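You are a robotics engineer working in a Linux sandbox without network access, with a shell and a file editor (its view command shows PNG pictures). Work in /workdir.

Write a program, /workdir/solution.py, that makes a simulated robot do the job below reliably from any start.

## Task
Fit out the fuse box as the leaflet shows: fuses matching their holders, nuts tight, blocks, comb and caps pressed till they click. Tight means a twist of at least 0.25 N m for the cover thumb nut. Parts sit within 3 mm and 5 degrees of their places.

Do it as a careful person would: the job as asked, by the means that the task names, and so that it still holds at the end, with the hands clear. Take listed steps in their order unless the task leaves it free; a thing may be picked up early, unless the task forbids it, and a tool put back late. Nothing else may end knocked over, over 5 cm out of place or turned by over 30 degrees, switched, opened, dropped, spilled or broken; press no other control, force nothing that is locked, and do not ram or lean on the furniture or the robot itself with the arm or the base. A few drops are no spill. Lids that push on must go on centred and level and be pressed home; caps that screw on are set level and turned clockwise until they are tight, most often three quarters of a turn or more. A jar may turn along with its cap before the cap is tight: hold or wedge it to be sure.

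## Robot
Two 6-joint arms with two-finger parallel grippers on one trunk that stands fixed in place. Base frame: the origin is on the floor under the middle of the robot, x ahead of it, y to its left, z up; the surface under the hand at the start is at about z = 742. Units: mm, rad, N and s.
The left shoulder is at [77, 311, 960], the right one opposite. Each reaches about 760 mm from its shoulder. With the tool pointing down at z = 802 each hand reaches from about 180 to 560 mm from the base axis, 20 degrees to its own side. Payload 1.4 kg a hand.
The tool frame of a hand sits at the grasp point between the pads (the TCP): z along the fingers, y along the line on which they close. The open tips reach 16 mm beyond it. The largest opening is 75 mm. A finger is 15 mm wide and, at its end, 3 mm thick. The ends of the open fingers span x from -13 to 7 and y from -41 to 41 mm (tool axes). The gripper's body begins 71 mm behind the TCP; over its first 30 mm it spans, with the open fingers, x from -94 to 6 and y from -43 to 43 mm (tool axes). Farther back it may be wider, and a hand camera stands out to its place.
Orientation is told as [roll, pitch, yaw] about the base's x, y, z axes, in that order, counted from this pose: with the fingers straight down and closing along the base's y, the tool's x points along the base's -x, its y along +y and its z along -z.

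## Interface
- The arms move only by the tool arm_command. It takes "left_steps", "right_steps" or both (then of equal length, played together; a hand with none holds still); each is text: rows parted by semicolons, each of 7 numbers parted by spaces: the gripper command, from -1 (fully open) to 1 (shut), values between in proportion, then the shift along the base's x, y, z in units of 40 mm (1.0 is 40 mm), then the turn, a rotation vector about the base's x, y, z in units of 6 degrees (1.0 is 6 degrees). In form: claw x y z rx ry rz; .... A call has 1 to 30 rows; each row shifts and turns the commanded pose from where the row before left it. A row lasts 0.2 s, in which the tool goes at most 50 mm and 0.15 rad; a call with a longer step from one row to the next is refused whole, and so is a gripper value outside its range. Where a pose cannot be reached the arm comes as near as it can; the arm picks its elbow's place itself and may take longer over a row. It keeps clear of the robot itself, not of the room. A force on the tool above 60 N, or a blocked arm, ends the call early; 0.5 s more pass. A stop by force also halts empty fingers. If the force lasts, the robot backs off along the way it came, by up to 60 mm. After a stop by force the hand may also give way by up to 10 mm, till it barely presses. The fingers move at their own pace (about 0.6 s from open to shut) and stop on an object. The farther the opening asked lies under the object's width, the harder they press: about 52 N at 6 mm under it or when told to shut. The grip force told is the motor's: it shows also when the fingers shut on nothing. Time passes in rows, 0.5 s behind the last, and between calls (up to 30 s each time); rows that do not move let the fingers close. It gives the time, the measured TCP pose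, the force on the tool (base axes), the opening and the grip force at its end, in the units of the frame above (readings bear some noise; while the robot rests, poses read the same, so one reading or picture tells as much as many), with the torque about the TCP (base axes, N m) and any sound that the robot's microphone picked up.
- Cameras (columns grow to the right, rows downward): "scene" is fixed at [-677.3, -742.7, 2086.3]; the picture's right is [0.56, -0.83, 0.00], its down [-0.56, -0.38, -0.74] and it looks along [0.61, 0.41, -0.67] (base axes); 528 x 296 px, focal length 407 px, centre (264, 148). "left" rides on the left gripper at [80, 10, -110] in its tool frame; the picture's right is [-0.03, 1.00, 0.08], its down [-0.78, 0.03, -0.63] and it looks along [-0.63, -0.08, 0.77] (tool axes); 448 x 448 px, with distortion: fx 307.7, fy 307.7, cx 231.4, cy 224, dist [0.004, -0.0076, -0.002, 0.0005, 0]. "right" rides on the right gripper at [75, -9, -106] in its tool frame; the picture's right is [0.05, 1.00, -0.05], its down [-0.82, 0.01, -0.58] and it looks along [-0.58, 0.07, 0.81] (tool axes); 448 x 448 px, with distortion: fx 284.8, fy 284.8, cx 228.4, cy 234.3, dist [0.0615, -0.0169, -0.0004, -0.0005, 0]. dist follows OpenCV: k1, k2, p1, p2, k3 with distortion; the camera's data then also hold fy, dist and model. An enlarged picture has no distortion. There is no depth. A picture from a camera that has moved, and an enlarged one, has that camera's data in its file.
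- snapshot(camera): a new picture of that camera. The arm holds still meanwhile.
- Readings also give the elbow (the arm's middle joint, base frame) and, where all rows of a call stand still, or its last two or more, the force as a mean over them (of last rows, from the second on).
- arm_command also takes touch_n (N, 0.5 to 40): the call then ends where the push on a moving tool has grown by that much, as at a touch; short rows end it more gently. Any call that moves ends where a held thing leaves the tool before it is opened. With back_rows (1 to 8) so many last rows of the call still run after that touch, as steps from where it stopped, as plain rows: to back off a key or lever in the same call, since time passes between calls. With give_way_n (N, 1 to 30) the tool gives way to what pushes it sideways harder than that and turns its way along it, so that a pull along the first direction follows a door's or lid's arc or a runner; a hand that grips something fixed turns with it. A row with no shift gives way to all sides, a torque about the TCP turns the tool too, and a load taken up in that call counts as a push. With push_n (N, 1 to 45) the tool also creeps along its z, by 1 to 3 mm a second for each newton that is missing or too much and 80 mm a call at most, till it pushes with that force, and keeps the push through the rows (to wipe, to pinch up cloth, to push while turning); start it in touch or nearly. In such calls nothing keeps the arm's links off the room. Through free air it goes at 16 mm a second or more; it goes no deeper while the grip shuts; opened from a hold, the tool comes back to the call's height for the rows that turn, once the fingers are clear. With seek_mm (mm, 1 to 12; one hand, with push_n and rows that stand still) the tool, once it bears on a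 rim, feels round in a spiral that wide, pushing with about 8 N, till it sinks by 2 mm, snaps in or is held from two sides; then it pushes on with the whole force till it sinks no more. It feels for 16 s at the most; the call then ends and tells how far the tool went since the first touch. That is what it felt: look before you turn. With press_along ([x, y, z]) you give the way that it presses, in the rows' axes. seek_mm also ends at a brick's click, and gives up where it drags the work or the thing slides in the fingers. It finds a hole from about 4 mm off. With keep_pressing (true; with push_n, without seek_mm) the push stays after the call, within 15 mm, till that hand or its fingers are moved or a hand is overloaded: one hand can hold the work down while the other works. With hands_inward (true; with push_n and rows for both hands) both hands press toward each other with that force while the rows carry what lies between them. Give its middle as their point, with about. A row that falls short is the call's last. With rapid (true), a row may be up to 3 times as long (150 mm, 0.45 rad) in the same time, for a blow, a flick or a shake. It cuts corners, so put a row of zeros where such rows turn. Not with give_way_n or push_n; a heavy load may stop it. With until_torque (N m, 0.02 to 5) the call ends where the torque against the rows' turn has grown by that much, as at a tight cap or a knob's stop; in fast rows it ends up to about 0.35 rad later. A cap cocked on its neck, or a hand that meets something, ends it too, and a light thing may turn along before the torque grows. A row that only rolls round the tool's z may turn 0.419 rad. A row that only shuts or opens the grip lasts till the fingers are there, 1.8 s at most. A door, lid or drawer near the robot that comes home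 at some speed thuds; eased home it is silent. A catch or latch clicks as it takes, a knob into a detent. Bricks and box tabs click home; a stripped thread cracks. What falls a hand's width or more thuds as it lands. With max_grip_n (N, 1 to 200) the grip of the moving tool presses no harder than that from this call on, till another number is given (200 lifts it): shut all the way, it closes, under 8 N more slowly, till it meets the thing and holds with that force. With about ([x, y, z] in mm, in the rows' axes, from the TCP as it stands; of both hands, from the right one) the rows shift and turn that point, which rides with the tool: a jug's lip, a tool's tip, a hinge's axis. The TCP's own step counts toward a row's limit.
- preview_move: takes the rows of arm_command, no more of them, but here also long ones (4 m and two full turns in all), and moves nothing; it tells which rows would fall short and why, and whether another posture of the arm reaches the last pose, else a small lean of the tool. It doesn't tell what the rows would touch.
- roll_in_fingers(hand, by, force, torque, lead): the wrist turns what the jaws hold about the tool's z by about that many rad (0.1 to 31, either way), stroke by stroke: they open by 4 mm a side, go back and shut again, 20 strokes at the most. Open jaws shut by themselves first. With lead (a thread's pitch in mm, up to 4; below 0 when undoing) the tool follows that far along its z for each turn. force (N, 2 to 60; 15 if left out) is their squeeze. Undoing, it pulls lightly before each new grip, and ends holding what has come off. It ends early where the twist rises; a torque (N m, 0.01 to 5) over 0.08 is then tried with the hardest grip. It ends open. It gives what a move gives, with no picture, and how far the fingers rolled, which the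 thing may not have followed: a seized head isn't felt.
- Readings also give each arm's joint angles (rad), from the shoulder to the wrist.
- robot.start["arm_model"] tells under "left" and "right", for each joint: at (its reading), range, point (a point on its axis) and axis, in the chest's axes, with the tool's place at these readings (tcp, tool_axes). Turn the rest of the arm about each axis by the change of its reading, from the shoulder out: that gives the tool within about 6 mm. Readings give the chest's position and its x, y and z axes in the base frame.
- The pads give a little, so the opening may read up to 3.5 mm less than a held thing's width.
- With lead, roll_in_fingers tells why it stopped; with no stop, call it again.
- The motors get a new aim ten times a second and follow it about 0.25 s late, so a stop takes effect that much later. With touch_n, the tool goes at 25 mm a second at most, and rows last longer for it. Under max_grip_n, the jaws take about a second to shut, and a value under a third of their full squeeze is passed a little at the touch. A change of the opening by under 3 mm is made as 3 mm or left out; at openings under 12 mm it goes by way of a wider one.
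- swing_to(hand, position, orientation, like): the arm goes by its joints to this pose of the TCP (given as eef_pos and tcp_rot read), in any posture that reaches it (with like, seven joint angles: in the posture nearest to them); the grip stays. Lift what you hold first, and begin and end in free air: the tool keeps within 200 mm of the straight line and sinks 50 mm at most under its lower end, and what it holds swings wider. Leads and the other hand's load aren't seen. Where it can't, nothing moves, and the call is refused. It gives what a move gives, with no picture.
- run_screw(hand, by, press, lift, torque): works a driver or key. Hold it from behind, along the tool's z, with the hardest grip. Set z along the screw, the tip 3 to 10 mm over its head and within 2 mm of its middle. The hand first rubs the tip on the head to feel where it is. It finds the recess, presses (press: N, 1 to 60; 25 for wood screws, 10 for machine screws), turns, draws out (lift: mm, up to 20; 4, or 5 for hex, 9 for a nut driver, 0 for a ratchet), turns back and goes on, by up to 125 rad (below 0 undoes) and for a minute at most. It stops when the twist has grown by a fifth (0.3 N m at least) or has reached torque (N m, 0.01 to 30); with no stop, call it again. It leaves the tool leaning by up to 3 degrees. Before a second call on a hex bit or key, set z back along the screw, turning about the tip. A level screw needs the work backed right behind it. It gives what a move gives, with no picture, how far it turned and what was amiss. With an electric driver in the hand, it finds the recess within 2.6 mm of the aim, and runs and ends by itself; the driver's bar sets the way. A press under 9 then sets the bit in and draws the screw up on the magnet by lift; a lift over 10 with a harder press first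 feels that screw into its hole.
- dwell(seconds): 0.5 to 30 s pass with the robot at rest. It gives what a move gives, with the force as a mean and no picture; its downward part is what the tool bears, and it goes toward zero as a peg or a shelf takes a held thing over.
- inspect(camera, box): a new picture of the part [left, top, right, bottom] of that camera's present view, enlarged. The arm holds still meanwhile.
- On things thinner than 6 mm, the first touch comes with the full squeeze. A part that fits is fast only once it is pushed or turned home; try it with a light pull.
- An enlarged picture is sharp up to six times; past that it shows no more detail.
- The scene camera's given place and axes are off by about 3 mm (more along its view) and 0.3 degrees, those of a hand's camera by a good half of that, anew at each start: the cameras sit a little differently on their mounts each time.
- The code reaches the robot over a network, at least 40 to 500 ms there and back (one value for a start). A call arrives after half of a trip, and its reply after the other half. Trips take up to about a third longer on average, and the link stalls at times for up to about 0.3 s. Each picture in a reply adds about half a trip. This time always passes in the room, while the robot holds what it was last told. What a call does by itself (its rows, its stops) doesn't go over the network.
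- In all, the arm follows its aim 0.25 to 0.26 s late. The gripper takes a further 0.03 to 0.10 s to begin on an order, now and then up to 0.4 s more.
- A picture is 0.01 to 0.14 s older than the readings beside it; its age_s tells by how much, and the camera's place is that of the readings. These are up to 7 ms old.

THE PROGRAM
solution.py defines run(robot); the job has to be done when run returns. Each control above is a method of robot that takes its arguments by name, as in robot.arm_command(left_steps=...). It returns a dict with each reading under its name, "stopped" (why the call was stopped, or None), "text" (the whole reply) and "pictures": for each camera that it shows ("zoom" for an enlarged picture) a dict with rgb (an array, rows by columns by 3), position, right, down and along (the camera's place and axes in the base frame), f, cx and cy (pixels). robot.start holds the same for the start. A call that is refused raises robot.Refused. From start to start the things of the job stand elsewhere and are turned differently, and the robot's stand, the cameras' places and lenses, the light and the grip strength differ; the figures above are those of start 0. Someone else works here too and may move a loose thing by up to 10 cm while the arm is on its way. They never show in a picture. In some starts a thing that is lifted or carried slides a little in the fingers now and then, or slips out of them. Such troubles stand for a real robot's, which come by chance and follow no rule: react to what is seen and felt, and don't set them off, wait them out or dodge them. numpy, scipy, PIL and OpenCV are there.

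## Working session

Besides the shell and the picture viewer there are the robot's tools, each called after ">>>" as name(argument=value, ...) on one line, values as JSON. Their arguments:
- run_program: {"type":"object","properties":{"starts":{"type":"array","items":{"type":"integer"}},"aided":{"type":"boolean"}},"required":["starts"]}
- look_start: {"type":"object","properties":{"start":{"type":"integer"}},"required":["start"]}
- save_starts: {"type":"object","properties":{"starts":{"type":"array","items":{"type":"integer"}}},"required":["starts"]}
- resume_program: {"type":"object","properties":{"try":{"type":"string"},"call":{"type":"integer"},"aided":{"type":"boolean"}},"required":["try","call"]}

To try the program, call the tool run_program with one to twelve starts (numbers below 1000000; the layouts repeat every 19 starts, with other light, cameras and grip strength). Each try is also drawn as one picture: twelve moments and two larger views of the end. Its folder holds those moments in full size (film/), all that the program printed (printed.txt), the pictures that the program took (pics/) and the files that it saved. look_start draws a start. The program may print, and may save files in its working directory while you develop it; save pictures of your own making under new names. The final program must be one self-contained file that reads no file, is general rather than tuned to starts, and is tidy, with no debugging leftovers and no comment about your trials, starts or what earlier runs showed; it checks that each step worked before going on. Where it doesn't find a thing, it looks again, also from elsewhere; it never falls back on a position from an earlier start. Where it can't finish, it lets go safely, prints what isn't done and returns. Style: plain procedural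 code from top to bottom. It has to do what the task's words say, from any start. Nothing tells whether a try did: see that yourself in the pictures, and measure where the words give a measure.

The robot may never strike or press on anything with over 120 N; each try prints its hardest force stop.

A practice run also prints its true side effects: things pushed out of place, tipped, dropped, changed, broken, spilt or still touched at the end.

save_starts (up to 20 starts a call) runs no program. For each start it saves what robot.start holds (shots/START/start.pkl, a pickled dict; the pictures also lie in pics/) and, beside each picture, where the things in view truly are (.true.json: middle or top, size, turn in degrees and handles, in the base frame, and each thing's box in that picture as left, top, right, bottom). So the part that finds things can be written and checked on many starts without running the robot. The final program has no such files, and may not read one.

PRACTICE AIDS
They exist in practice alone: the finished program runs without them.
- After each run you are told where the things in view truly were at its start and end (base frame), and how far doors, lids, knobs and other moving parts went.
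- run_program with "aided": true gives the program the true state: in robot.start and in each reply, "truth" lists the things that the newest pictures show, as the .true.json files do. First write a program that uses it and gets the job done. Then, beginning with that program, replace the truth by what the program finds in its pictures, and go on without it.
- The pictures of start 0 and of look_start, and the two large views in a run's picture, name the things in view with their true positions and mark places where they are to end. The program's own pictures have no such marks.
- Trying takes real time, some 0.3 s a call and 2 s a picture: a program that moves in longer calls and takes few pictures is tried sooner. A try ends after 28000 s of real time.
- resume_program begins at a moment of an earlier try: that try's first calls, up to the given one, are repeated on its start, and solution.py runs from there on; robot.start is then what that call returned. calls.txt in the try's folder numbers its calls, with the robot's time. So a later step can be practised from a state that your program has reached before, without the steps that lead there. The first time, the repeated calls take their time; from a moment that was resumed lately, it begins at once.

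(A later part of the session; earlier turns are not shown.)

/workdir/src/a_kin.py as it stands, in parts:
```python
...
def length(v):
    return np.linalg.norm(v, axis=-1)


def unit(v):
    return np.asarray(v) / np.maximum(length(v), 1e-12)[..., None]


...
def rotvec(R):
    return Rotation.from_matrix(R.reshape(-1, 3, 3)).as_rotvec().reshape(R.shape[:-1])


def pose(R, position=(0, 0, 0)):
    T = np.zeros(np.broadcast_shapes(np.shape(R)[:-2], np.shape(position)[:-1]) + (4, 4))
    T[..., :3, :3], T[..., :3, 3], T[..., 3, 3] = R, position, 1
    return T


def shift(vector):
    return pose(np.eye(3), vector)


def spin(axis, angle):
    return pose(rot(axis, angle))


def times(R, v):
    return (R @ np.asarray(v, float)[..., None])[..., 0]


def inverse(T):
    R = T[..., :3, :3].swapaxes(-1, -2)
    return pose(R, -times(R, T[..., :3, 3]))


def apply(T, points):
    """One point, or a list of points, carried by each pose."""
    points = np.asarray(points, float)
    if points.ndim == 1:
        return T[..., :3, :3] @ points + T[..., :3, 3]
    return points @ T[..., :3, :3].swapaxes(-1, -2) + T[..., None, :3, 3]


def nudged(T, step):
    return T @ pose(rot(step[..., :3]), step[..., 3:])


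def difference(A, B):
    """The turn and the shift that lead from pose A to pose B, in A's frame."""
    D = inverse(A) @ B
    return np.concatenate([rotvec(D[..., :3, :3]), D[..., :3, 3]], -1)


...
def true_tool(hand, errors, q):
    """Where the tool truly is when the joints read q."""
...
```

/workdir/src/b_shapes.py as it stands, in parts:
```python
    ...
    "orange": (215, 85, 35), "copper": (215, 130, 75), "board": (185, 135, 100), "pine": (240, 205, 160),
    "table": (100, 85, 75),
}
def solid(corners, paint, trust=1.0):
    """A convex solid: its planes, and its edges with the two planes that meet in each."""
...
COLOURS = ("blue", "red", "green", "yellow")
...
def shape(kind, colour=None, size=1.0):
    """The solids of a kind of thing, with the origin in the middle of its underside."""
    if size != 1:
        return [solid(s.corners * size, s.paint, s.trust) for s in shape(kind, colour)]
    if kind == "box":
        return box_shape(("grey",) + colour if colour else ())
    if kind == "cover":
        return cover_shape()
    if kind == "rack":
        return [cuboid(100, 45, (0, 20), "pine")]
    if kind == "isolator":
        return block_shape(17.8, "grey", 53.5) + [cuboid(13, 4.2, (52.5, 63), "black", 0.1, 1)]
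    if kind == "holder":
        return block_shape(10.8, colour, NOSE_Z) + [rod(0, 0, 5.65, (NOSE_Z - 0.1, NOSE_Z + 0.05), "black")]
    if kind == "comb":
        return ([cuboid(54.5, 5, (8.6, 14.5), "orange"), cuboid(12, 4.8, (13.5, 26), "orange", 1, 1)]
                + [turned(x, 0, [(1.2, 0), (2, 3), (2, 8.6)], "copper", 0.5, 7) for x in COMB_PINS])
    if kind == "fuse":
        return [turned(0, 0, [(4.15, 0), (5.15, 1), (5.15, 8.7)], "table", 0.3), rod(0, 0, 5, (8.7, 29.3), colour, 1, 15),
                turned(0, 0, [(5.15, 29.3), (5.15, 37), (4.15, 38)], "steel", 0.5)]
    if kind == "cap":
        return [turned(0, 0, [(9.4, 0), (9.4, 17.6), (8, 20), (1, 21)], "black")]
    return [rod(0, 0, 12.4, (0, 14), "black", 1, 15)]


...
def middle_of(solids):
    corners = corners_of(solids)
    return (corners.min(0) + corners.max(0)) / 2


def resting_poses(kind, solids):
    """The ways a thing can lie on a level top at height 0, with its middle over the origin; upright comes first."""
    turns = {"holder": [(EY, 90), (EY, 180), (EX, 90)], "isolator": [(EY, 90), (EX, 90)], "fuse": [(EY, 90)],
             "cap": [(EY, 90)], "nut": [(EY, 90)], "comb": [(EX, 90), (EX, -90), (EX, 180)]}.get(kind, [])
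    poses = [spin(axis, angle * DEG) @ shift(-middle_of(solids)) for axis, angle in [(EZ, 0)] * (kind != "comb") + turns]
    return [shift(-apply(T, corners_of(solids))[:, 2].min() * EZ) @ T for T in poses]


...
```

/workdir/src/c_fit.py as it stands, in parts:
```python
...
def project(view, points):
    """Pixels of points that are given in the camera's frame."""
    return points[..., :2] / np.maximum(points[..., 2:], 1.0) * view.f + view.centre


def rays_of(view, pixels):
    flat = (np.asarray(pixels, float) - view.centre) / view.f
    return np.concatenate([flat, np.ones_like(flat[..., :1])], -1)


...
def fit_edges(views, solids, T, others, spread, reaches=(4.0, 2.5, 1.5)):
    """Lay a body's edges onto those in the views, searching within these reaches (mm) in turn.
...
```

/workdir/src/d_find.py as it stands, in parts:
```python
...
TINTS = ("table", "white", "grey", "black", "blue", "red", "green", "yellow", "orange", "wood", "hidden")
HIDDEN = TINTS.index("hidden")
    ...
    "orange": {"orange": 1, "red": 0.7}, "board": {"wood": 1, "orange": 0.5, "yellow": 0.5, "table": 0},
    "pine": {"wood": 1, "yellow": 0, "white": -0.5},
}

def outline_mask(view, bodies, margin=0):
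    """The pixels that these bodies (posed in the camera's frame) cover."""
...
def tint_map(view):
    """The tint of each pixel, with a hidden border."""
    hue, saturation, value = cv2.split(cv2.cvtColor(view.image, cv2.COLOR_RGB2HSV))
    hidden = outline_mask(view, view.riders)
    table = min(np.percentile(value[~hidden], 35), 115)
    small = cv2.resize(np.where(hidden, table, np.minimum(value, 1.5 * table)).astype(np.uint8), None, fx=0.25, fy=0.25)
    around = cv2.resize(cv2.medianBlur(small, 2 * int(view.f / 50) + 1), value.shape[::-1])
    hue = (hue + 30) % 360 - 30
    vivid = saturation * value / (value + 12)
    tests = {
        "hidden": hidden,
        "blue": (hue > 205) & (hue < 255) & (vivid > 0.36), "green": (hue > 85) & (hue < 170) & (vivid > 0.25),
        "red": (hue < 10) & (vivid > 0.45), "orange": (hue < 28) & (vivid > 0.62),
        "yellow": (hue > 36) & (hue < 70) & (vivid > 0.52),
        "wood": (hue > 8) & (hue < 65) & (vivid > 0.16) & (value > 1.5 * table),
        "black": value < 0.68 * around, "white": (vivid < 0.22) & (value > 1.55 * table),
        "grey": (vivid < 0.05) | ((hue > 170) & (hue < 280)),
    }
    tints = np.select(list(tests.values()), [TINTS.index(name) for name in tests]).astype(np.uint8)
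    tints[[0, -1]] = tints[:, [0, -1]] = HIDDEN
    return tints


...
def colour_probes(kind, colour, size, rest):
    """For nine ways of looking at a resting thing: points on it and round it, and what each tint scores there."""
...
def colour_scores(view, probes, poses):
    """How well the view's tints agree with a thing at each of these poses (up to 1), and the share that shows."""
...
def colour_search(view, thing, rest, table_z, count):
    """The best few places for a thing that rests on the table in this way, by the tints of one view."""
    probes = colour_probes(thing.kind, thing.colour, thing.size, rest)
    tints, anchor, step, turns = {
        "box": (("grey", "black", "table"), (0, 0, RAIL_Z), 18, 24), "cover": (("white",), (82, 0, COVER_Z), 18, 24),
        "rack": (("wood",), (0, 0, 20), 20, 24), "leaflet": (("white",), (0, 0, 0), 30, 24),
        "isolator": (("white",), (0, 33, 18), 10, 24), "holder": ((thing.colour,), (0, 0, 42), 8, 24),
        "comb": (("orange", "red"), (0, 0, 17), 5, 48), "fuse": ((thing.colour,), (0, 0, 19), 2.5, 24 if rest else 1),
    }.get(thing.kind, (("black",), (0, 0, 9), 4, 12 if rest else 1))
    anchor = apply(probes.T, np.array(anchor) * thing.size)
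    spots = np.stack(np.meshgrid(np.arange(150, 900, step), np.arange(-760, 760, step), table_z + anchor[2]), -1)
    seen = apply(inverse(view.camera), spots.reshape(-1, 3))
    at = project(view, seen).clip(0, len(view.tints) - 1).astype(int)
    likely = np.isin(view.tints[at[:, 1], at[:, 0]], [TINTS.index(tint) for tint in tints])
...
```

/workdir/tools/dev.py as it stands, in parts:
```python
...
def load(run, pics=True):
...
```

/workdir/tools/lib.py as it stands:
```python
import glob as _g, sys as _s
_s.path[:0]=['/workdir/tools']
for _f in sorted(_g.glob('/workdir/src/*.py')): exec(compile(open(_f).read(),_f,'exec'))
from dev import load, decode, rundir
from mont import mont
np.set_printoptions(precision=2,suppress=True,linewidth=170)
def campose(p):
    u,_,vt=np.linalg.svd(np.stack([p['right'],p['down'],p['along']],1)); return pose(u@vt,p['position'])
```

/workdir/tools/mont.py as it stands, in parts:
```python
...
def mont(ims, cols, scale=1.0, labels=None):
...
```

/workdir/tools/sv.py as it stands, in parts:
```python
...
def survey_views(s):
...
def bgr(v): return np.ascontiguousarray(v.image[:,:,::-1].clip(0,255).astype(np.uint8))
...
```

View /workdir/v/a.png

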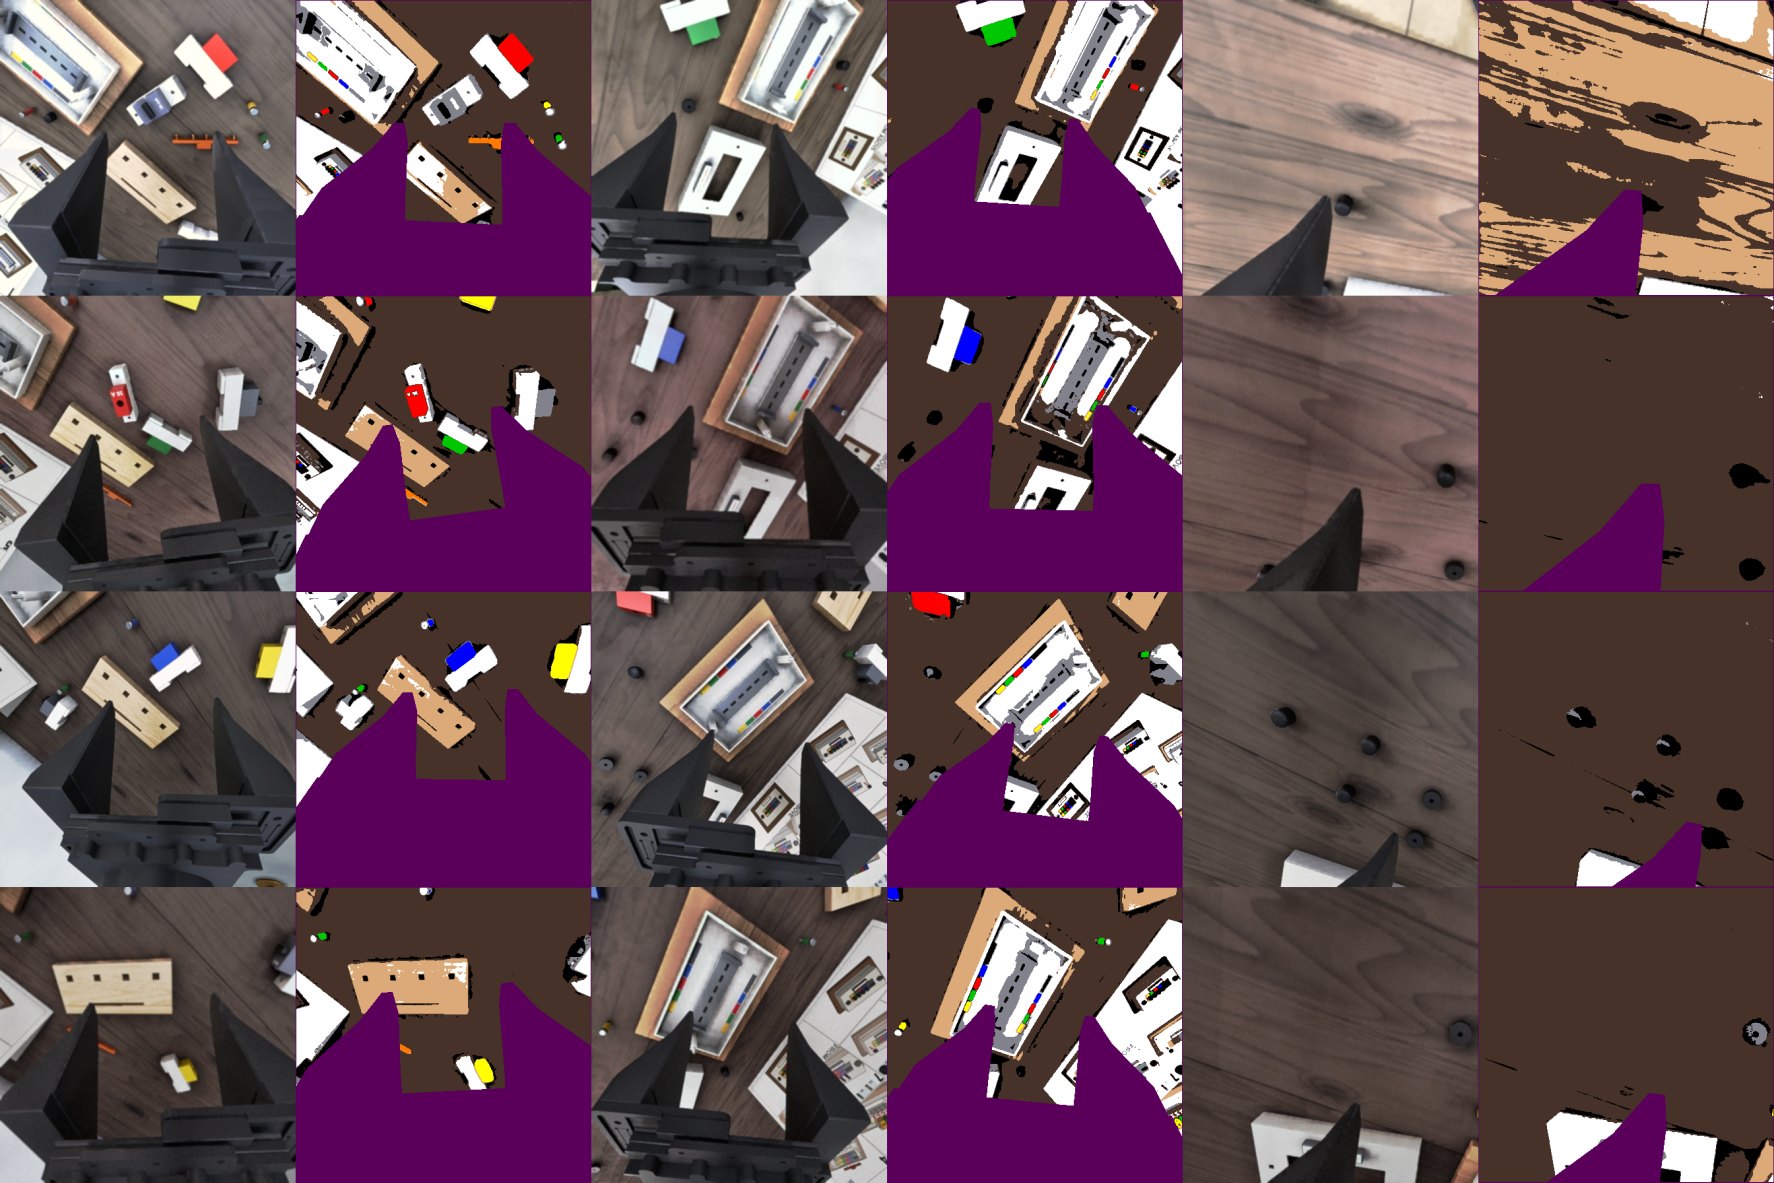

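```bash
cd /workdir && python3 - <<'E'
s=open('/workdir/src/d_find.py').read()
s=s.replace('''    table = min(np.percentile(value[~hidden], 35), 115)
''','''    table = np.percentile(np.append(value[~hidden & ((saturation > 0.12) | (value < 130))], 100), 30)
''')
open('/workdir/src/d_find.py','w').write(s)
E
cat > src/e_calib.py <<'E'


# ---------------------------------------------------------------------------
# Calibration: the arms' errors, the table's height and the kit's size follow from seeing the same things often
# ---------------------------------------------------------------------------
HALF_TURN = spin(EZ, math.pi)


def solids_of(thing):
    return shape(thing.kind, thing.colour, thing.size)


def centre_of(thing, T=None):
    return apply(thing.T if T is None else T, middle_of(solids_of(thing)))


def bodies_of(world, but=None):
    return [(solids_of(t), t.T) for t in world.things if t is not but and t.T is not None]


def true_camera(arm, errors, q):
    return nudged(true_tool(arm.hand, errors, q) @ arm.mount, errors[..., -6:])


def sighting(look, thing, fit):
    """A thing's fitted pose in the camera's frame, with the weights that its errors deserve."""
    T = inverse(look[0].camera) @ fit.T
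    wobble = np.kron(np.diag([0.001, 0.3]), T[:3, :3].T)
    wobble[3:, :3] = 0.001 * T[:3, :3].T @ np.cross(np.eye(3), T[:3, 3]).T
    covariance = 2 * np.linalg.inv(fit.information) + wobble @ wobble.T
    return Record(view=look[0], thing=thing, T=pose(T[:3, :3], T[:3, 3] / thing.size),
                  weights=np.linalg.cholesky(np.linalg.inv(covariance)).T)


def calibrate(world, sightings):
    things = [t for t in world.things if any(s.thing is t for s in sightings)]
    centres, count = np.array([centre_of(t) for t in things]), len(ERROR_SPREAD)
    centres[:, 2] = world.table_z
    rests = shift(-centres) @ np.array([t.T for t in things])
    spread = np.concatenate([ERROR_SPREAD, ERROR_SPREAD, [20, 0.1], [100, 100, 1] * len(things)])
    x = np.concatenate([arm.errors for arm in world.arms] + [np.zeros(2 + 3 * len(things))]) / spread

    def unpack(x):
        left, right, rise, growth, moves = np.split(x * spread, 2 * count + np.array([-count, 0, 1, 2]), -1)
        moves = moves.reshape(len(x), -1, 3)
        places = pose(rot(EZ, moves[..., 2]), centres + moves * (1, 1, 0) + rise[..., None] * EZ)
        poses = places @ pose(rests[:, :3, :3], rests[:, :3, 3] * (1 + growth[..., None]))
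        return (left, right), world.table_z + rise, world.size * (1 + growth), poses

    def misfits(x):
        errors, _, size, poses = unpack(x)
        parts = []
        for arm, e in zip(world.arms, errors):
            own = [s for s in sightings if s.view.arm is arm]
            seen = np.array([s.T for s in own])
            cameras = true_camera(arm, e[:, None], np.array([s.view.q for s in own]))
            which = [[t is s.thing for t in things].index(True) for s in own]
            off = difference(cameras @ pose(seen[:, :3, :3], seen[:, :3, 3] * size[..., None]), poses[:, which])
            parts.append(times(np.array([s.weights for s in own]), off))
        return np.concatenate(parts, 1)

    for tolerance in (100, 50, 20, 10, 5, 3, 2, 2):
        values = misfits(np.vstack([x, x + 1e-4 * np.eye(len(x))]))
        trust = 1 / (1 + (values[0] ** 2).mean(1, keepdims=True) / tolerance ** 2) ** 0.75
        slopes = (1e4 * (values[1:] - values[0]) * trust).reshape(len(x), -1)
        x = x - np.linalg.solve(slopes @ slopes.T + np.eye(len(x)), slopes @ (values[0] * trust).ravel() + x)
    errors, table_z, size, poses = unpack(x[None])
    world.table_z, world.size = table_z.item(), round(size.item(), 4)
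    for arm, e in zip(world.arms, errors):
        arm.errors = e[0]
    for thing, T in zip(things, poses[0]):
        thing.T = T
    for thing in world.things:
        thing.size = world.size
    return np.sqrt((values[0] ** 2).mean(1))


def first_sightings(world, looks, thing):
    """Find a large thing while the cameras' places are still rough: the sightings that agree best with each other."""
    solids, found = solids_of(thing), []
    for look in looks:
        guesses = [g for rest in range(len(resting_poses(thing.kind, solids)))
                   for g in colour_search(look[0], thing, rest, world.table_z, 1)]
        for guess in sorted(guesses, key=lambda g: -g.score)[:2]:
            if guess.score > 0.4:
                fit = fit_edges(look[:1], solids, guess.T, [], (3 * DEG, 5 * DEG, 8, 15), (10, 6, 3, 2))
                found.append(Record(look=look, fit=fit, rest=guess.rest, score=guess.score * fit.support ** 2))

    def agreeing(lead):
        return [f for f in found if f.rest == lead.rest and f.fit.support > 0.45
                and length(f.fit.T[:3, 3] - lead.fit.T[:3, 3]) < 70
                and min(length(difference(f.fit.T, T)[:3]) for T in (lead.fit.T, lead.fit.T @ HALF_TURN)) < 15 * DEG]

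    group = max(map(agreeing, found), key=lambda g: sum(f.score ** 2 for f in g), default=[])
    if group:
        lead = max(group, key=lambda f: f.score)
        thing.T = laid_flat(world, thing, lead.fit.T, lead.rest)
    for f in group:
        if length(difference(f.fit.T, thing.T)[:3]) > 90 * DEG:
            signs = np.tile(np.diag(HALF_TURN)[:3], 2)
            f.fit.T, f.fit.information = f.fit.T @ HALF_TURN, f.fit.information * np.outer(signs, signs)
    return [sighting(f.look, thing, f.fit) for f in group]


def laid_flat(world, thing, T, rest):
    """The pose nearest to T in which the thing rests on the table in this way."""
    flat = resting_poses(thing.kind, solids_of(thing))[rest]
    heading = rotvec(T[:3, :3] @ flat[:3, :3].T)[2]
    return pose(rot(EZ, heading), (*centre_of(thing, T)[:2], world.table_z)) @ flat


def further_sightings(world, looks, thing):
    sightings, solids = [], solids_of(thing)
    for look in looks:
        seen = apply(inverse(look[0].camera), centre_of(thing))
        if length(seen) < 560 and seen[2] > 0.5 * length(seen):
            fit = fit_edges(look, solids, thing.T, bodies_of(world, thing), (2 * DEG, 2 * DEG, 5, 8), (4, 1.5))
            if fit.support > 0.45 and fit.seen > 120:
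                sightings.append(sighting(look, thing, fit))
    return sightings


def update_cameras(looks):
    for view in itertools.chain(*looks):
        view.camera = true_camera(view.arm, view.arm.errors, view.q)
E
cat >> tools/sv.py <<'E'
NAME={'box':'fuse box base','cover':'fuse box cover','rack':'fuse rack','isolator':'isolator block','holder':'{} fuse holder','fuse':'{} cartridge fuse','comb':'busbar comb','cap':'fuse cap','nut':'cover thumb nut','leaflet':'leaflet'}
def err(t,tr):
    c=[np.array(a['centre']) for a in tr if a['name']==NAME[t.kind].format(t.colour)]
    if t.T is None: return np.full(3,999.)
    return min((centre_of(t)-a for a in c),key=length,default=np.full(3,np.nan))
E
cat > /tmp/a.py <<'E'
import sys; sys.path[:0]=['/workdir/tools']
from sv import *
for s in map(int,sys.argv[1:]):
    arms,views,tr=survey_views(s); looks=[views[k:k+3] for k in range(0,54,3)]; t0=time.process_time()
    th=[Record(kind=k,colour=c,size=1.0,T=None) for k,c in [('box',None),('cover',None),('isolator',None)]+[('holder',c) for c in COLOURS]]
    w=Record(arms=list(arms.values()),things=th,table_z=740.,size=1.)
    S=[first_sightings(w,looks,t) for t in th]; t1=time.process_time()
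    e=calibrate(w,sum(S,[])); update_cameras(looks); out=f'{s} {[len(a) for a in S]} {np.percentile(e,[50,90])} {t1-t0:.1f}s'
    for it in range(2):
        S=[further_sightings(w,looks,t) for t in th]; e=calibrate(w,sum(S,[])); update_cameras(looks); out+=f' | {len(e)} {np.percentile(e,[50,90])}'
    E=np.array([err(t,tr) for t in th]); m=np.nanmedian(E,0)
    print(out,f'size {w.size} z {w.table_z:.1f} {time.process_time()-t1:.1f}s',m,length(E-m).round(1))
    pickle.dump(w,open(f'v/w{s}.pkl','wb'))
E
export OMP_NUM_THREADS=1; python3 /tmp/a.py 1 2 3 4 5 6 > /tmp/o1 2>&1 & python3 /tmp/a.py 7 8 9 29 11 12 >/tmp/o2 2>&1; wait; cat /tmp/o1 /tmp/o2
```

```text
1 [3, 2, 1, 5, 3, 4, 3] [0.75 1.38] 5.1s | 35 [0.82 1.95] | 35 [0.77 1.43] size 1.0911 z 733.3 1.3s [-17.72   0.96   0.13] [ nan 13.1  1.3  1.9  1.   3.   4.4]
2 [3, 4, 1, 2, 3, 2, 2] [0.57 2.18] 4.3s | 32 [0.7  2.72] | 35 [0.71 1.84] size 1.0178 z 736.2 1.1s [1.21 1.16 1.34] [2.6 4.7 1.1 0.7 1.  0.7 1.2]
3 [4, 4, 3, 2, 4, 5, 2] [0.62 1.  ] 4.5s | 37 [0.75 1.38] | 38 [0.74 1.36] size 1.0342 z 734.3 1.2s [-2.62  5.94 -1.56] [3.2 6.5 0.4 3.6 1.1 3.5 4.3]
4 [1, 4, 3, 3, 3, 3, 2] [0.46 0.93] 3.8s | 30 [0.68 2.46] | 31 [0.72 2.06] size 0.9596 z 738.6 1.2s [-5.8  -3.16  3.  ] [nan 3.4 2.1 0.3 2.8 1.7 1.9]
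5 [3, 6, 3, 5, 4, 3, 2] [0.46 0.72] 4.0s | 44 [0.57 1.01] | 44 [0.59 1.01] size 0.9883 z 738.4 1.3s [-5.92  1.86  0.06] [nan 2.6 1.5 0.9 0.7 1.  0.7]
6 [1, 3, 1, 4, 6, 3, 5] [0.51 0.88] 4.8s | 40 [0.71 1.51] | 39 [0.7  1.34] size 0.9949 z 741.1 1.2s [12.21  2.99  2.88] [19.9  1.3  0.6  0.1  0.5  0.   1. ]
7 [1, 4, 2, 2, 3, 3, 2] [0.42 0.97] 3.7s | 27 [0.63 1.01] | 30 [0.64 1.02] size 0.9418 z 736.2 1.2s [-5.27 -0.53  0.62] [9.5 3.6 2.6 0.5 0.2 0.5 0.1]
8 [4, 6, 2, 4, 6, 2, 3] [0.52 2.81] 4.8s | 42 [0.62 1.46] | 45 [0.63 1.56] size 0.9425 z 741.8 1.3s [-2.01 -2.47  0.01] [ 2.3  4.3 23.9  1.4  0.8  0.   2.4]
9 [5, 5, 2, 4, 6, 4, 2] [0.61 1.35] 4.7s | 42 [0.6  1.27] | 42 [0.6  1.27] size 1.0574 z 735.2 1.4s [ 2.25  5.66 -1.35] [3.3 6.  2.4 2.7 3.6 0.8 4.8]
29 [1, 5, 2, 4, 1, 2, 4] [0.92 1.98] 4.2s | 33 [0.71 3.8 ] | 34 [0.69 1.59] size 0.9383 z 747.5 1.2s [-13.01  -0.74   7.4 ] [nan 2.  0.7 0.7 0.9 0.4 1.3]
11 [3, 4, 1, 3, 3, 2, 7] [0.6  1.07] 4.9s | 30 [0.75 1.89] | 29 [0.81 1.86] size 0.9491 z 750.1 1.3s [-2.73 -9.71  3.37] [  3.   12.5 431.2   8.6   9.1   4.2   3.1]
12 [2, 6, 2, 5, 3, 3, 3] [0.56 1.94] 5.0s | 43 [0.65 1.25] | 43 [0.64 1.35] size 1.0345 z 731.8 1.3s [-8.31 11.5  -1.08] [nan 8.9 1.4 4.4 2.7 1.7 5.1]
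```

```bash
cd /workdir && cat > /tmp/b.py <<'E'
import sys; sys.path[:0]=['/workdir/tools']
from sv import *
ims=[]
for s in (5,9):
    arms,views,tr=survey_views(s); w=pickle.load(open(f'v/w{s}.pkl','rb'))
    ims+=[bgr(views[k]) for k in (9,12,36,39)]
for s in (5,9,4,12):
    r=pickle.load(open(f'shots/{s}/start.pkl','rb')); p=r['pictures']['scene']; u=apply(inverse(campose(p)),[800,0,850]); u=u[:2]/u[2]*p['f']+[p['cx'],p['cy']]
    ims.append(cv2.resize(cv2.getRectSubPix(p['rgb'][:,:,::-1].copy(),(149,149),tuple(u)),(448,448),interpolation=cv2.INTER_CUBIC))
cv2.imwrite('v/a.png',mont(ims,4,1))
E
python3 /tmp/b.py
```

```text
(no output)
```

View /workdir/v/a.png

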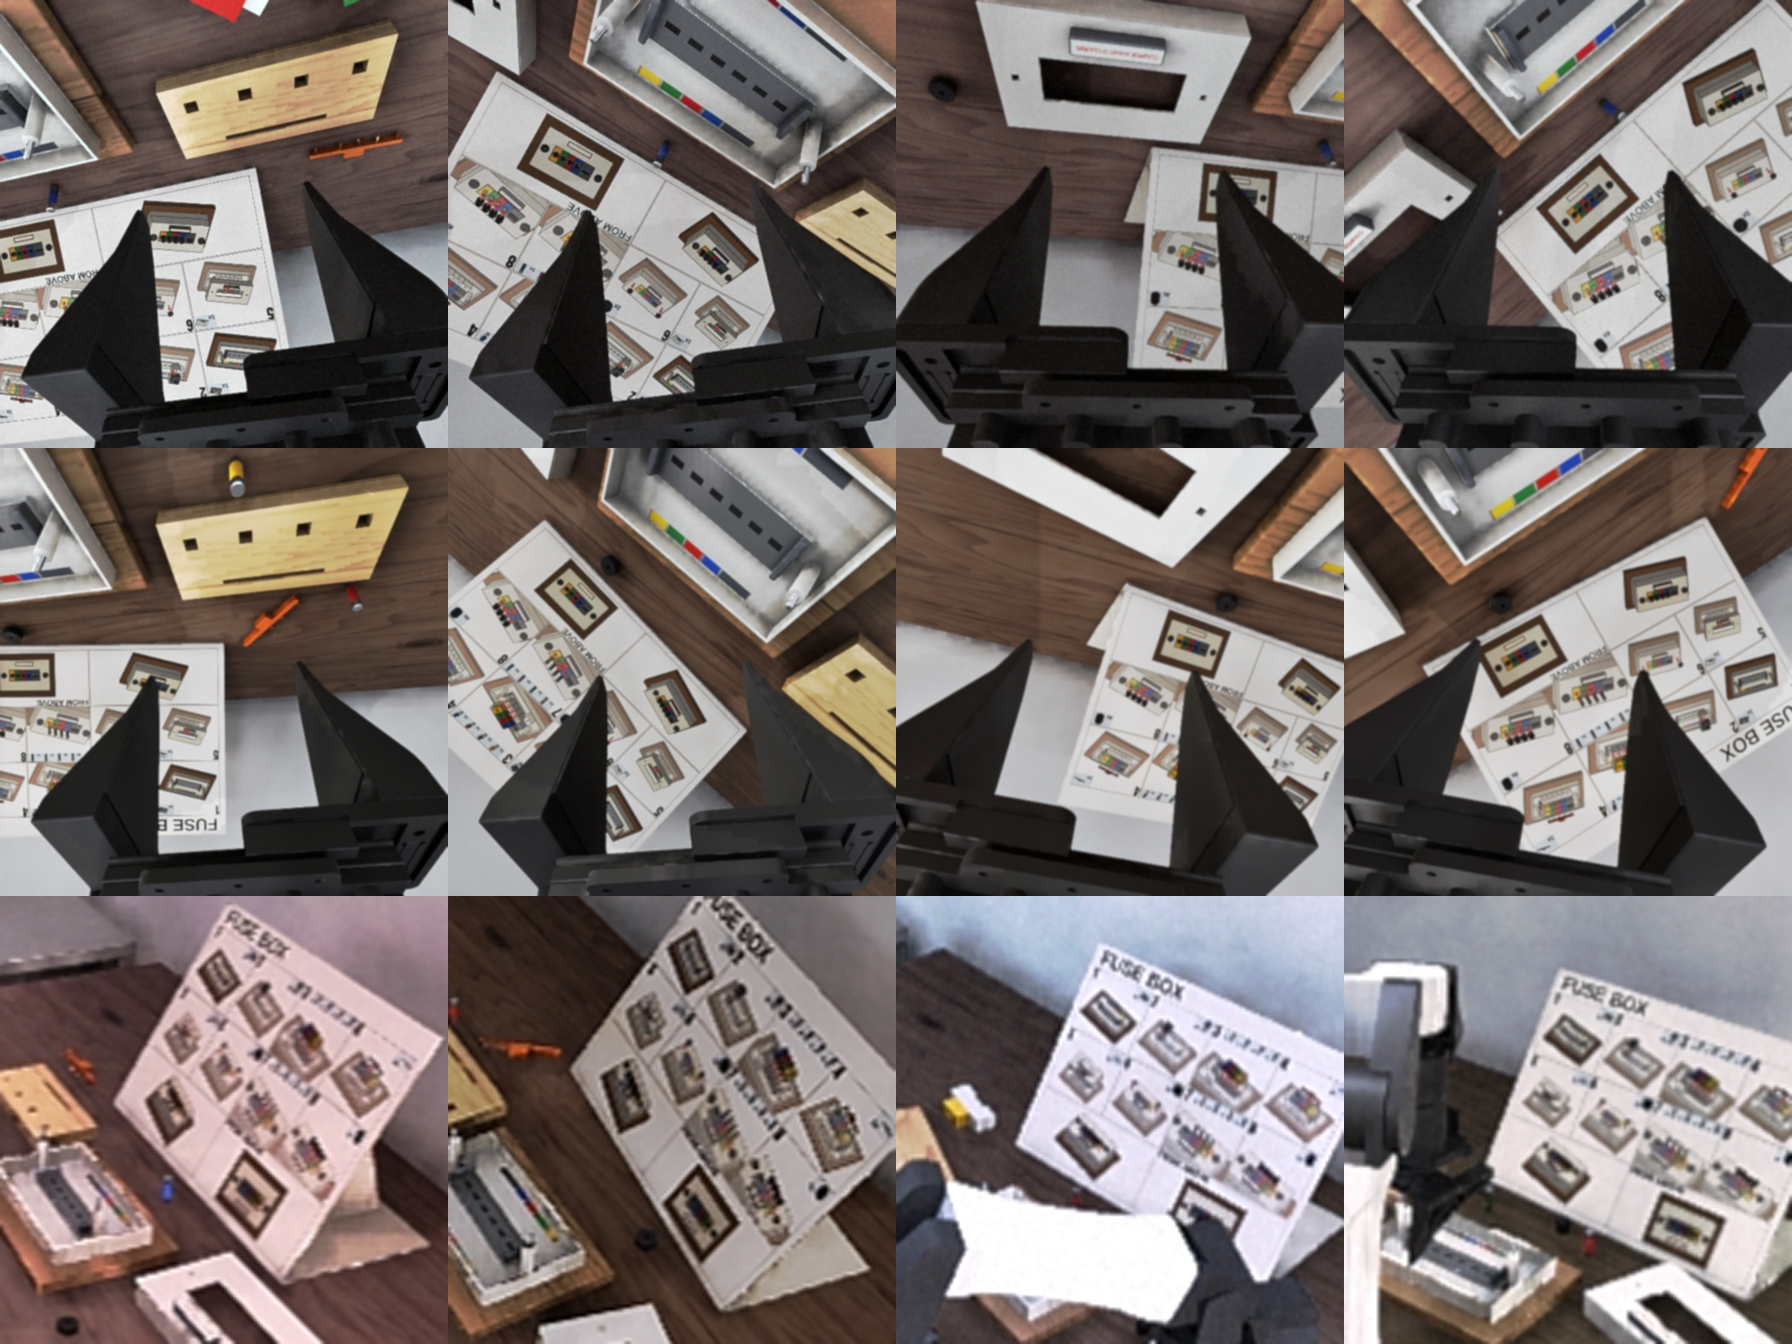

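```bash
cd /workdir && cat > /tmp/b.py <<'E'
import sys; sys.path[:0]=['/workdir/tools']
from sv import *
for s,pts,tops in ((9,[(12,98,72),(36,229,135),(12,297,279),(9,224,195),(39,362,69),(36,192,200),(9,440,237),(36,10,176)],[(9,226,385,3),(36,164,355,1)]),(5,[(12,50,72),(36,255,148),(9,255,168),(9,255,168),(9,420,228),(36,20,235)],[])):
    arms,views,tr=survey_views(s); w=pickle.load(open(f'v/w{s}.pkl','rb'))
    for a in w.arms: arms[a.hand].errors=a.errors
    update_cameras([views]); P=[]
    for k,u,v in pts:
        C=views[k].camera; d=C[:3,:3]@rays_of(views[k],(u,v)); P.append(C[:3,3]+d*(w.table_z-C[2,3])/d[2])
    print(np.array(P)); n=unit(P[3]-P[1]); print(length(P[3]-P[1]))
    for k,u,v,j in tops:
        C=views[k].camera; d=C[:3,:3]@rays_of(views[k],(u,v)); print(C[:3,3]+d*((P[j]-C[:3,3])@n)/(d@n)-P[j])
E
python3 /tmp/b.py
```

```text
[[ 774.47 -189.72  735.23]
 [ 776.85 -188.69  735.23]
 [ 819.02  235.51  735.23]
 [ 826.12  239.4   735.23]
 [ 826.11  248.32  735.23]
 [ 986.77 -202.83  735.23]
 [1043.25  684.8   735.23]
 [1081.9  -559.47  735.23]]
430.91509736762856
[140.57 -16.18 271.23]
[121.25 -13.95 269.08]
[[ 775.09 -186.7   738.38]
 [ 774.52 -185.13  738.38]
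 [ 785.35  263.96  738.38]
 [ 785.35  263.96  738.38]
 [1095.04  558.58  738.38]
 [1096.81 -578.91  738.38]]
449.2195700428908
```

```bash
cd /workdir && python3 - <<'E'
s=open('/workdir/src/b_shapes.py').read()
s=s.replace('''    if size != 1:
''','''    if kind == "leaflet":
        return [solid([(x, y, z) for x, z in ((0, 0), (126, 270), (170, 0)) for y in (-215, 215)], "paper")]
    if size != 1:
''').replace('''    "table": (100, 85, 75),''','''    "table": (100, 85, 75), "paper": (220, 220, 220),''')
open('/workdir/src/b_shapes.py','w').write(s)
s=open('/workdir/src/d_find.py').read()
s=s.replace('''"white": -0.5},
''','''"white": -0.5}, "paper": {**dict.fromkeys(TINTS, 0), "white": 1, "table": -1},
''').replace('''(("white",), (0, 0, 0), 30, 24)''','''(("white",), (20, 0, 43), 25, 36)''')
open('/workdir/src/d_find.py','w').write(s)
E
cat >> src/e_calib.py <<'E'


# ---------------------------------------------------------------------------
# Finding things with calibrated cameras
# ---------------------------------------------------------------------------
def without(view, bodies):
    """The view with the tints of these bodies hidden."""
    covered = outline_mask(view, [(solids, inverse(view.camera) @ T) for solids, T in bodies], 1)
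    return Record(**{**vars(view), "tints": np.where(covered, np.uint8(HIDDEN), view.tints)})


def candidates(world, views, thing):
    """Places where the thing may lie, rated by the tints and edges of all the views that show them; best first."""
    solids, others, found = solids_of(thing), bodies_of(world, thing), []
    count = 5 if thing.kind in ("cap", "nut") else 2
    for rest in range(len(resting_poses(thing.kind, solids))):
        guesses = [g.T for view in views for g in colour_search(view, thing, rest, world.table_z, count) if g.score > 0.25]
        if not guesses:
            continue
        probes = colour_probes(thing.kind, thing.colour, thing.size, rest)
        scores, shares = np.swapaxes([colour_scores(view, probes, np.array(guesses)) for view in views], 0, 1)
        centres = centre_of(thing, np.array(guesses))
        nearness = np.array([view.f / length(centres - view.camera[:3, 3]) for view in views])
        colour = (scores * nearness).sum(0) / ((shares * nearness).sum(0) + 0.2)
        for _ in range(2 * count):
            k = colour.argmax()
            if colour[k] < 0.15:
                break
            clearest = [views[i] for i in np.argsort(-shares[:, k] ** 2 * nearness[:, k])[:4] if shares[i, k] > 0.2]
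            fit = fit_edges(clearest, solids, guesses[k], others, (0.2 * DEG, 5 * DEG, 5, 0.3), (5, 2.5, 1.5))
            found.append(Record(T=fit.T, rest=rest, colour=colour[k], support=fit.support,
                                score=fit.support * math.sqrt(colour[k])))
            colour[length(centres - centres[k]) < 15] = -1
    return sorted(found, key=lambda f: -f.score)
E
cat > /tmp/b.py <<'E'
import sys; sys.path[:0]=['/workdir/tools']
from sv import *
for s in map(int,sys.argv[1:]):
    arms,views,tr=survey_views(s); w=pickle.load(open(f'v/w{s}.pkl','rb'))
    for a in w.arms: arms[a.hand].errors=a.errors
    update_cameras([views]); out=[]; old=w.things; w.things=old[:2]; m=np.nanmedian([err(t,tr) for t in old],0); tt=[]
    for group in ([('leaflet',None)],[('rack',None)]+[('holder',c) for c in COLOURS],[('isolator',None),('comb',None)],[('fuse',c) for c in COLOURS],[('cap',None),('nut',None)]):
        t0=time.process_time(); V=[without(v,bodies_of(w)) for v in views]
        for k,c in group:
            t=Record(kind=k,colour=c,size=w.size,T=None); f=candidates(w,V[::3] if k in('leaflet','rack','holder','isolator') else V,t); n={'cap':5,'nut':3}.get(k,1); o=k[:3]
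            for g in f[:n][::-1]: t.T=g.T; o=f'{g.rest}:{g.colour*100:.0f}/{g.support*100:.0f}/{length(err(t,tr)-m):.0f} '+o
            if n==1 and len(f)>1: o+=f'>{f[1].score*100:.0f}'
            out.append(o); w.things.append(t)
        tt.append(round(time.process_time()-t0))
    print(s,tt,'; '.join(out))
E
export OMP_NUM_THREADS=1; python3 /tmp/b.py 1 2 3 4 5 6 > /tmp/o1 2>&1 & python3 /tmp/b.py 7 8 9 29 11 12 >/tmp/o2 2>&1; wait; cat /tmp/o1 /tmp/o2
```

```text
1 [0, 1, 2, 4, 3] 0:65/33/nan lea>16; 0:79/26/nan rac>21; 1:85/81/2 hol>13; 1:74/76/1 hol>29; 1:83/64/3 hol>10; 1:83/82/5 hol>23; 0:66/70/1 iso>25; 0:74/52/6 com>40; 0:87/57/4 fus>13; 0:52/38/10 fus>19; 0:59/56/2 fus>5; 0:69/61/2 fus>20; 0:72/87/13 0:67/61/288 1:82/54/14 1:66/51/13 1:69/47/288 cap; 0:74/62/5 1:76/44/9 1:75/42/191 nut
2 [0, 1, 1, 3, 3] 0:54/10/nan lea>5; 0:33/68/11 rac>30; 0:65/80/1 hol>18; 0:58/77/1 hol>15; 1:87/76/1 hol>21; 1:79/89/1 hol>25; 1:66/80/1 iso>23; 0:95/82/3 com>72; 0:70/42/1 fus>25; 0:89/56/1 fus>14; 0:44/30/215 fus>15; 0:49/58/2 fus>28; 0:72/96/4 0:80/89/4 0:77/90/6 0:78/85/3 1:78/58/6 cap; 0:79/63/4 1:77/60/131 1:78/50/567 nut
3 [0, 1, 1, 3, 3] 0:49/21/nan lea>9; 0:32/71/55 rac>16; 1:81/91/4 hol>17; 1:81/80/1 hol>33; 1:91/74/4 hol>12; 1:84/94/4 hol>10; 0:64/79/1 iso>39; 0:71/82/1 com>63; 0:88/60/2 fus>14; 0:78/68/4 fus>16; 0:67/50/2 fus>9; 0:69/67/1 fus>13; 0:83/95/7 0:83/94/6 0:71/88/3 1:78/73/8 1:71/62/6 cap; 0:87/67/5 0:68/63/8 1:81/52/160 nut
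4 [0, 1, 1, 4, 3] 0:69/23/nan lea>18; 0:85/94/nan rac>11; 1:76/80/1 hol>24; 1:86/94/3 hol>24; 1:84/82/2 hol>20; 1:73/87/2 hol>12; 1:63/86/2 iso>45; 0:34/81/1 com>26; 0:79/66/0 fus>24; 0:75/63/2 fus>11; 0:72/47/1 fus>11; 0:74/65/2 fus>15; 0:76/93/4 0:75/91/3 0:76/86/3 0:70/80/3 1:80/55/3 cap; 0:80/39/151 1:71/39/277 1:74/36/150 nut
5 [0, 1, 1, 3, 3] 0:63/67/nan lea>10; 0:50/100/nan rac>61; 1:85/89/1 hol>5; 0:59/82/1 hol>9; 1:80/83/1 hol>11; 1:75/94/1 hol>11; 1:74/90/2 iso>31; 0:81/74/1 com>58; 0:67/54/2 fus>26; 0:72/60/1 fus>21; 0:72/48/1 fus>23; 0:82/68/0 fus>16; 0:82/95/2 0:77/93/3 0:82/89/3 0:70/94/2 1:81/56/3 cap; 0:87/70/3 0:80/70/311 1:86/50/221 nut
6 [0, 1, 1, 4, 3] 0:61/45/nan lea>12; 0:76/85/1 rac>41; 1:87/88/0 hol>25; 1:88/91/1 hol>46; 1:87/75/0 hol>15; 1:86/82/2 hol>15; 0:67/79/1 iso>33; 0:77/74/1 com>61; 0:63/46/1 fus>8; 0:74/47/4 fus>18; 0:87/51/1 fus>11; 0:87/71/1 fus>15; 0:80/94/1 0:81/93/2 0:70/92/2 0:71/84/3 1:77/71/5 cap; 0:82/71/4 0:87/58/1 1:78/50/272 nut
7 [0, 1, 2, 4, 3] 0:58/21/nan lea>10; 0:88/85/2 rac>39; 1:81/93/1 hol>12; 0:62/82/0 hol>7; 1:84/77/1 hol>17; 0:56/74/0 hol>14; 1:83/85/3 iso>15; 0:87/69/2 com>59; 0:76/66/1 fus>16; 0:78/62/4 fus>10; 0:62/36/3 fus>11; 0:61/50/3 fus>16; 0:68/83/3 0:69/77/4 0:75/70/3 1:73/49/4 1:74/44/3 cap; 1:79/62/109 0:73/60/4 0:67/50/3 nut
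8 [0, 1, 1, 4, 3] 0:62/44/nan lea>13; 0:82/82/2 rac>14; 1:81/90/2 hol>30; 1:80/87/1 hol>14; 1:80/74/0 hol>19; 1:85/93/2 hol>31; 1:57/40/30 iso>25; 1:55/81/2 com>39; 0:78/50/2 fus>19; 1:64/48/14 fus>23; 0:73/40/2 fus>14; 0:74/71/1 fus>27; 0:72/94/2 0:75/80/4 0:67/78/4 1:78/67/234 1:74/46/4 cap; 0:70/59/4 1:74/51/400 0:76/33/90 nut
9 [0, 1, 1, 4, 4] 0:63/16/nan lea>10; 0:82/87/3 rac>22; 1:82/89/3 hol>36; 1:90/84/4 hol>4; 1:85/77/1 hol>33; 1:84/90/5 hol>15; 1:76/84/2 iso>29; 0:93/69/3 com>65; 0:78/62/1 fus>7; 0:78/55/3 fus>16; 0:73/54/3 fus>16; 0:73/64/1 fus>19; 0:75/92/9 0:65/80/8 0:69/70/7 1:68/54/71 0:66/48/633 cap; 1:66/74/902 0:68/57/6 0:78/52/5 nut
29 [0, 1, 1, 4, 3] 0:66/63/nan lea>46; 0:82/78/nan rac>38; 1:86/91/1 hol>36; 0:63/77/1 hol>19; 1:84/80/0 hol>19; 1:66/30/6 hol>17; 1:65/85/1 iso>22; 0:92/66/2 com>59; 0:75/52/0 fus>21; 0:77/58/0 fus>12; 0:77/45/1 fus>13; 0:76/67/1 fus>21; 0:84/88/2 0:73/84/1 0:63/90/3 1:83/60/4 1:77/50/3 cap; 0:79/46/149 0:70/43/37 1:77/35/151 nut
11 [0, 1, 2, 4, 3] 0:60/11/nan lea>7; 0:81/82/3 rac>11; 1:88/91/9 hol>26; 1:81/82/9 hol>26; 1:73/68/4 hol>13; 1:83/90/3 hol>40; 1:59/40/34 iso>23; 0:49/79/4 com>55; 0:73/47/7 fus>7; 0:69/50/7 fus>9; 0:75/34/7 fus>19; 0:74/64/6 fus>12; 0:67/83/5 0:72/79/10 1:80/71/4 0:69/76/13 0:69/61/15 cap; 1:75/53/210 1:81/48/111 1:77/47/591 nut
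12 [0, 1, 1, 4, 3] 0:75/24/nan lea>21; 0:86/92/nan rac>24; 1:88/80/4 hol>30; 1:82/79/3 hol>35; 1:87/73/1 hol>9; 1:87/93/5 hol>34; 1:68/78/2 iso>30; 0:88/68/5 com>59; 0:85/51/1 fus>14; 0:82/57/7 fus>16; 0:82/50/5 fus>13; 0:79/69/3 fus>29; 0:67/86/12 0:76/79/12 0:71/81/10 0:78/74/6 1:77/46/919 cap; 0:71/54/13 0:74/38/120 1:70/36/13 nut
```

```bash
cd /workdir && cat > /tmp/c.py <<'E'
import sys; sys.path[:0]=['/workdir/tools']
from sv import *
ims=[];lab=[]
for s,names in ((2,['rack','green cart','nut']),(3,['rack']),(4,['nut']),(8,['isol','nut']),(29,['yellow fuse h','nut']),(11,['isol','nut']),(9,['cap'])):
    arms,views,tr=survey_views(s); w=pickle.load(open(f'v/w{s}.pkl','rb'))
    for a in w.arms: arms[a.hand].errors=a.errors
    update_cameras([views]); m=np.nanmedian([err(t,tr) for t in w.things],0)
    for a in tr:
        if any(n in a['name'] for n in names):
            c=a['centre']+m; o=[]; print(s,a['name'],a['centre'],a['tilt'],a['size'])
            for v in views:
                p=apply(inverse(v.camera),c); u=project(v,p); i=u.clip(0,447).astype(int)
                if v.tints[i[1],i[0]]!=HIDDEN: n=int((max(a['size'])+35)*v.f/p[2]); o.append((-n,cv2.resize(cv2.getRectSubPix(bgr(v),(n,n),tuple(u)),(140,140),interpolation=cv2.INTER_CUBIC)))
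            o=[x[1] for x in sorted(o,key=lambda x:x[0])]+[np.zeros((140,140,3),np.uint8)]*4; ims+=o[:4]; lab+=[f'{s} {len(o)-4}','','','']
cv2.imwrite('v/a.png',mont(ims,12,1,lab))
E
python3 /tmp/c.py
```

```text
2 fuse rack [564.0, 395.0, 745.0] 0 [202.0, 91.0, 20.0]
2 green cartridge fuse [418.0, 646.0, 754.0] 0 [10.0, 10.0, 38.0]
2 cover thumb nut [376.0, -78.0, 742.0] 0 [25.0, 25.0, 14.0]
2 cover thumb nut [663.0, -104.0, 742.0] 0 [25.0, 25.0, 14.0]
3 fuse rack [664.0, 423.0, 746.0] 0 [205.0, 92.0, 21.0]
4 cover thumb nut [328.0, -255.0, 743.0] 0 [24.0, 24.0, 13.0]
4 cover thumb nut [515.0, -520.0, 743.0] 0 [24.0, 24.0, 13.0]
8 isolator block [748.0, 167.0, 758.0] 90 [34.0, 85.0, 59.0]
8 cover thumb nut [381.0, -237.0, 748.0] 0 [24.0, 24.0, 13.0]
8 cover thumb nut [439.0, -239.0, 748.0] 0 [24.0, 24.0, 13.0]
29 yellow fuse holder [601.0, 458.0, 750.0] 90 [20.0, 84.0, 51.0]
29 cover thumb nut [316.0, -226.0, 747.0] 0 [23.0, 23.0, 13.0]
29 cover thumb nut [462.0, -554.0, 747.0] 0 [23.0, 23.0, 13.0]
11 cover thumb nut [625.0, -228.0, 753.0] 0 [24.0, 24.0, 13.0]
11 isolator block [284.0, 284.0, 763.0] 90 [34.0, 85.0, 59.0]
11 cover thumb nut [395.0, -57.0, 753.0] 0 [24.0, 24.0, 13.0]
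9 fuse cap [415.0, -99.0, 748.0] 0 [20.0, 20.0, 22.0]
9 fuse cap [580.0, -397.0, 748.0] 0 [20.0, 20.0, 22.0]
9 fuse cap [629.0, -475.0, 748.0] 0 [20.0, 20.0, 22.0]
9 fuse cap [529.0, -446.0, 748.0] 0 [20.0, 20.0, 22.0]
```

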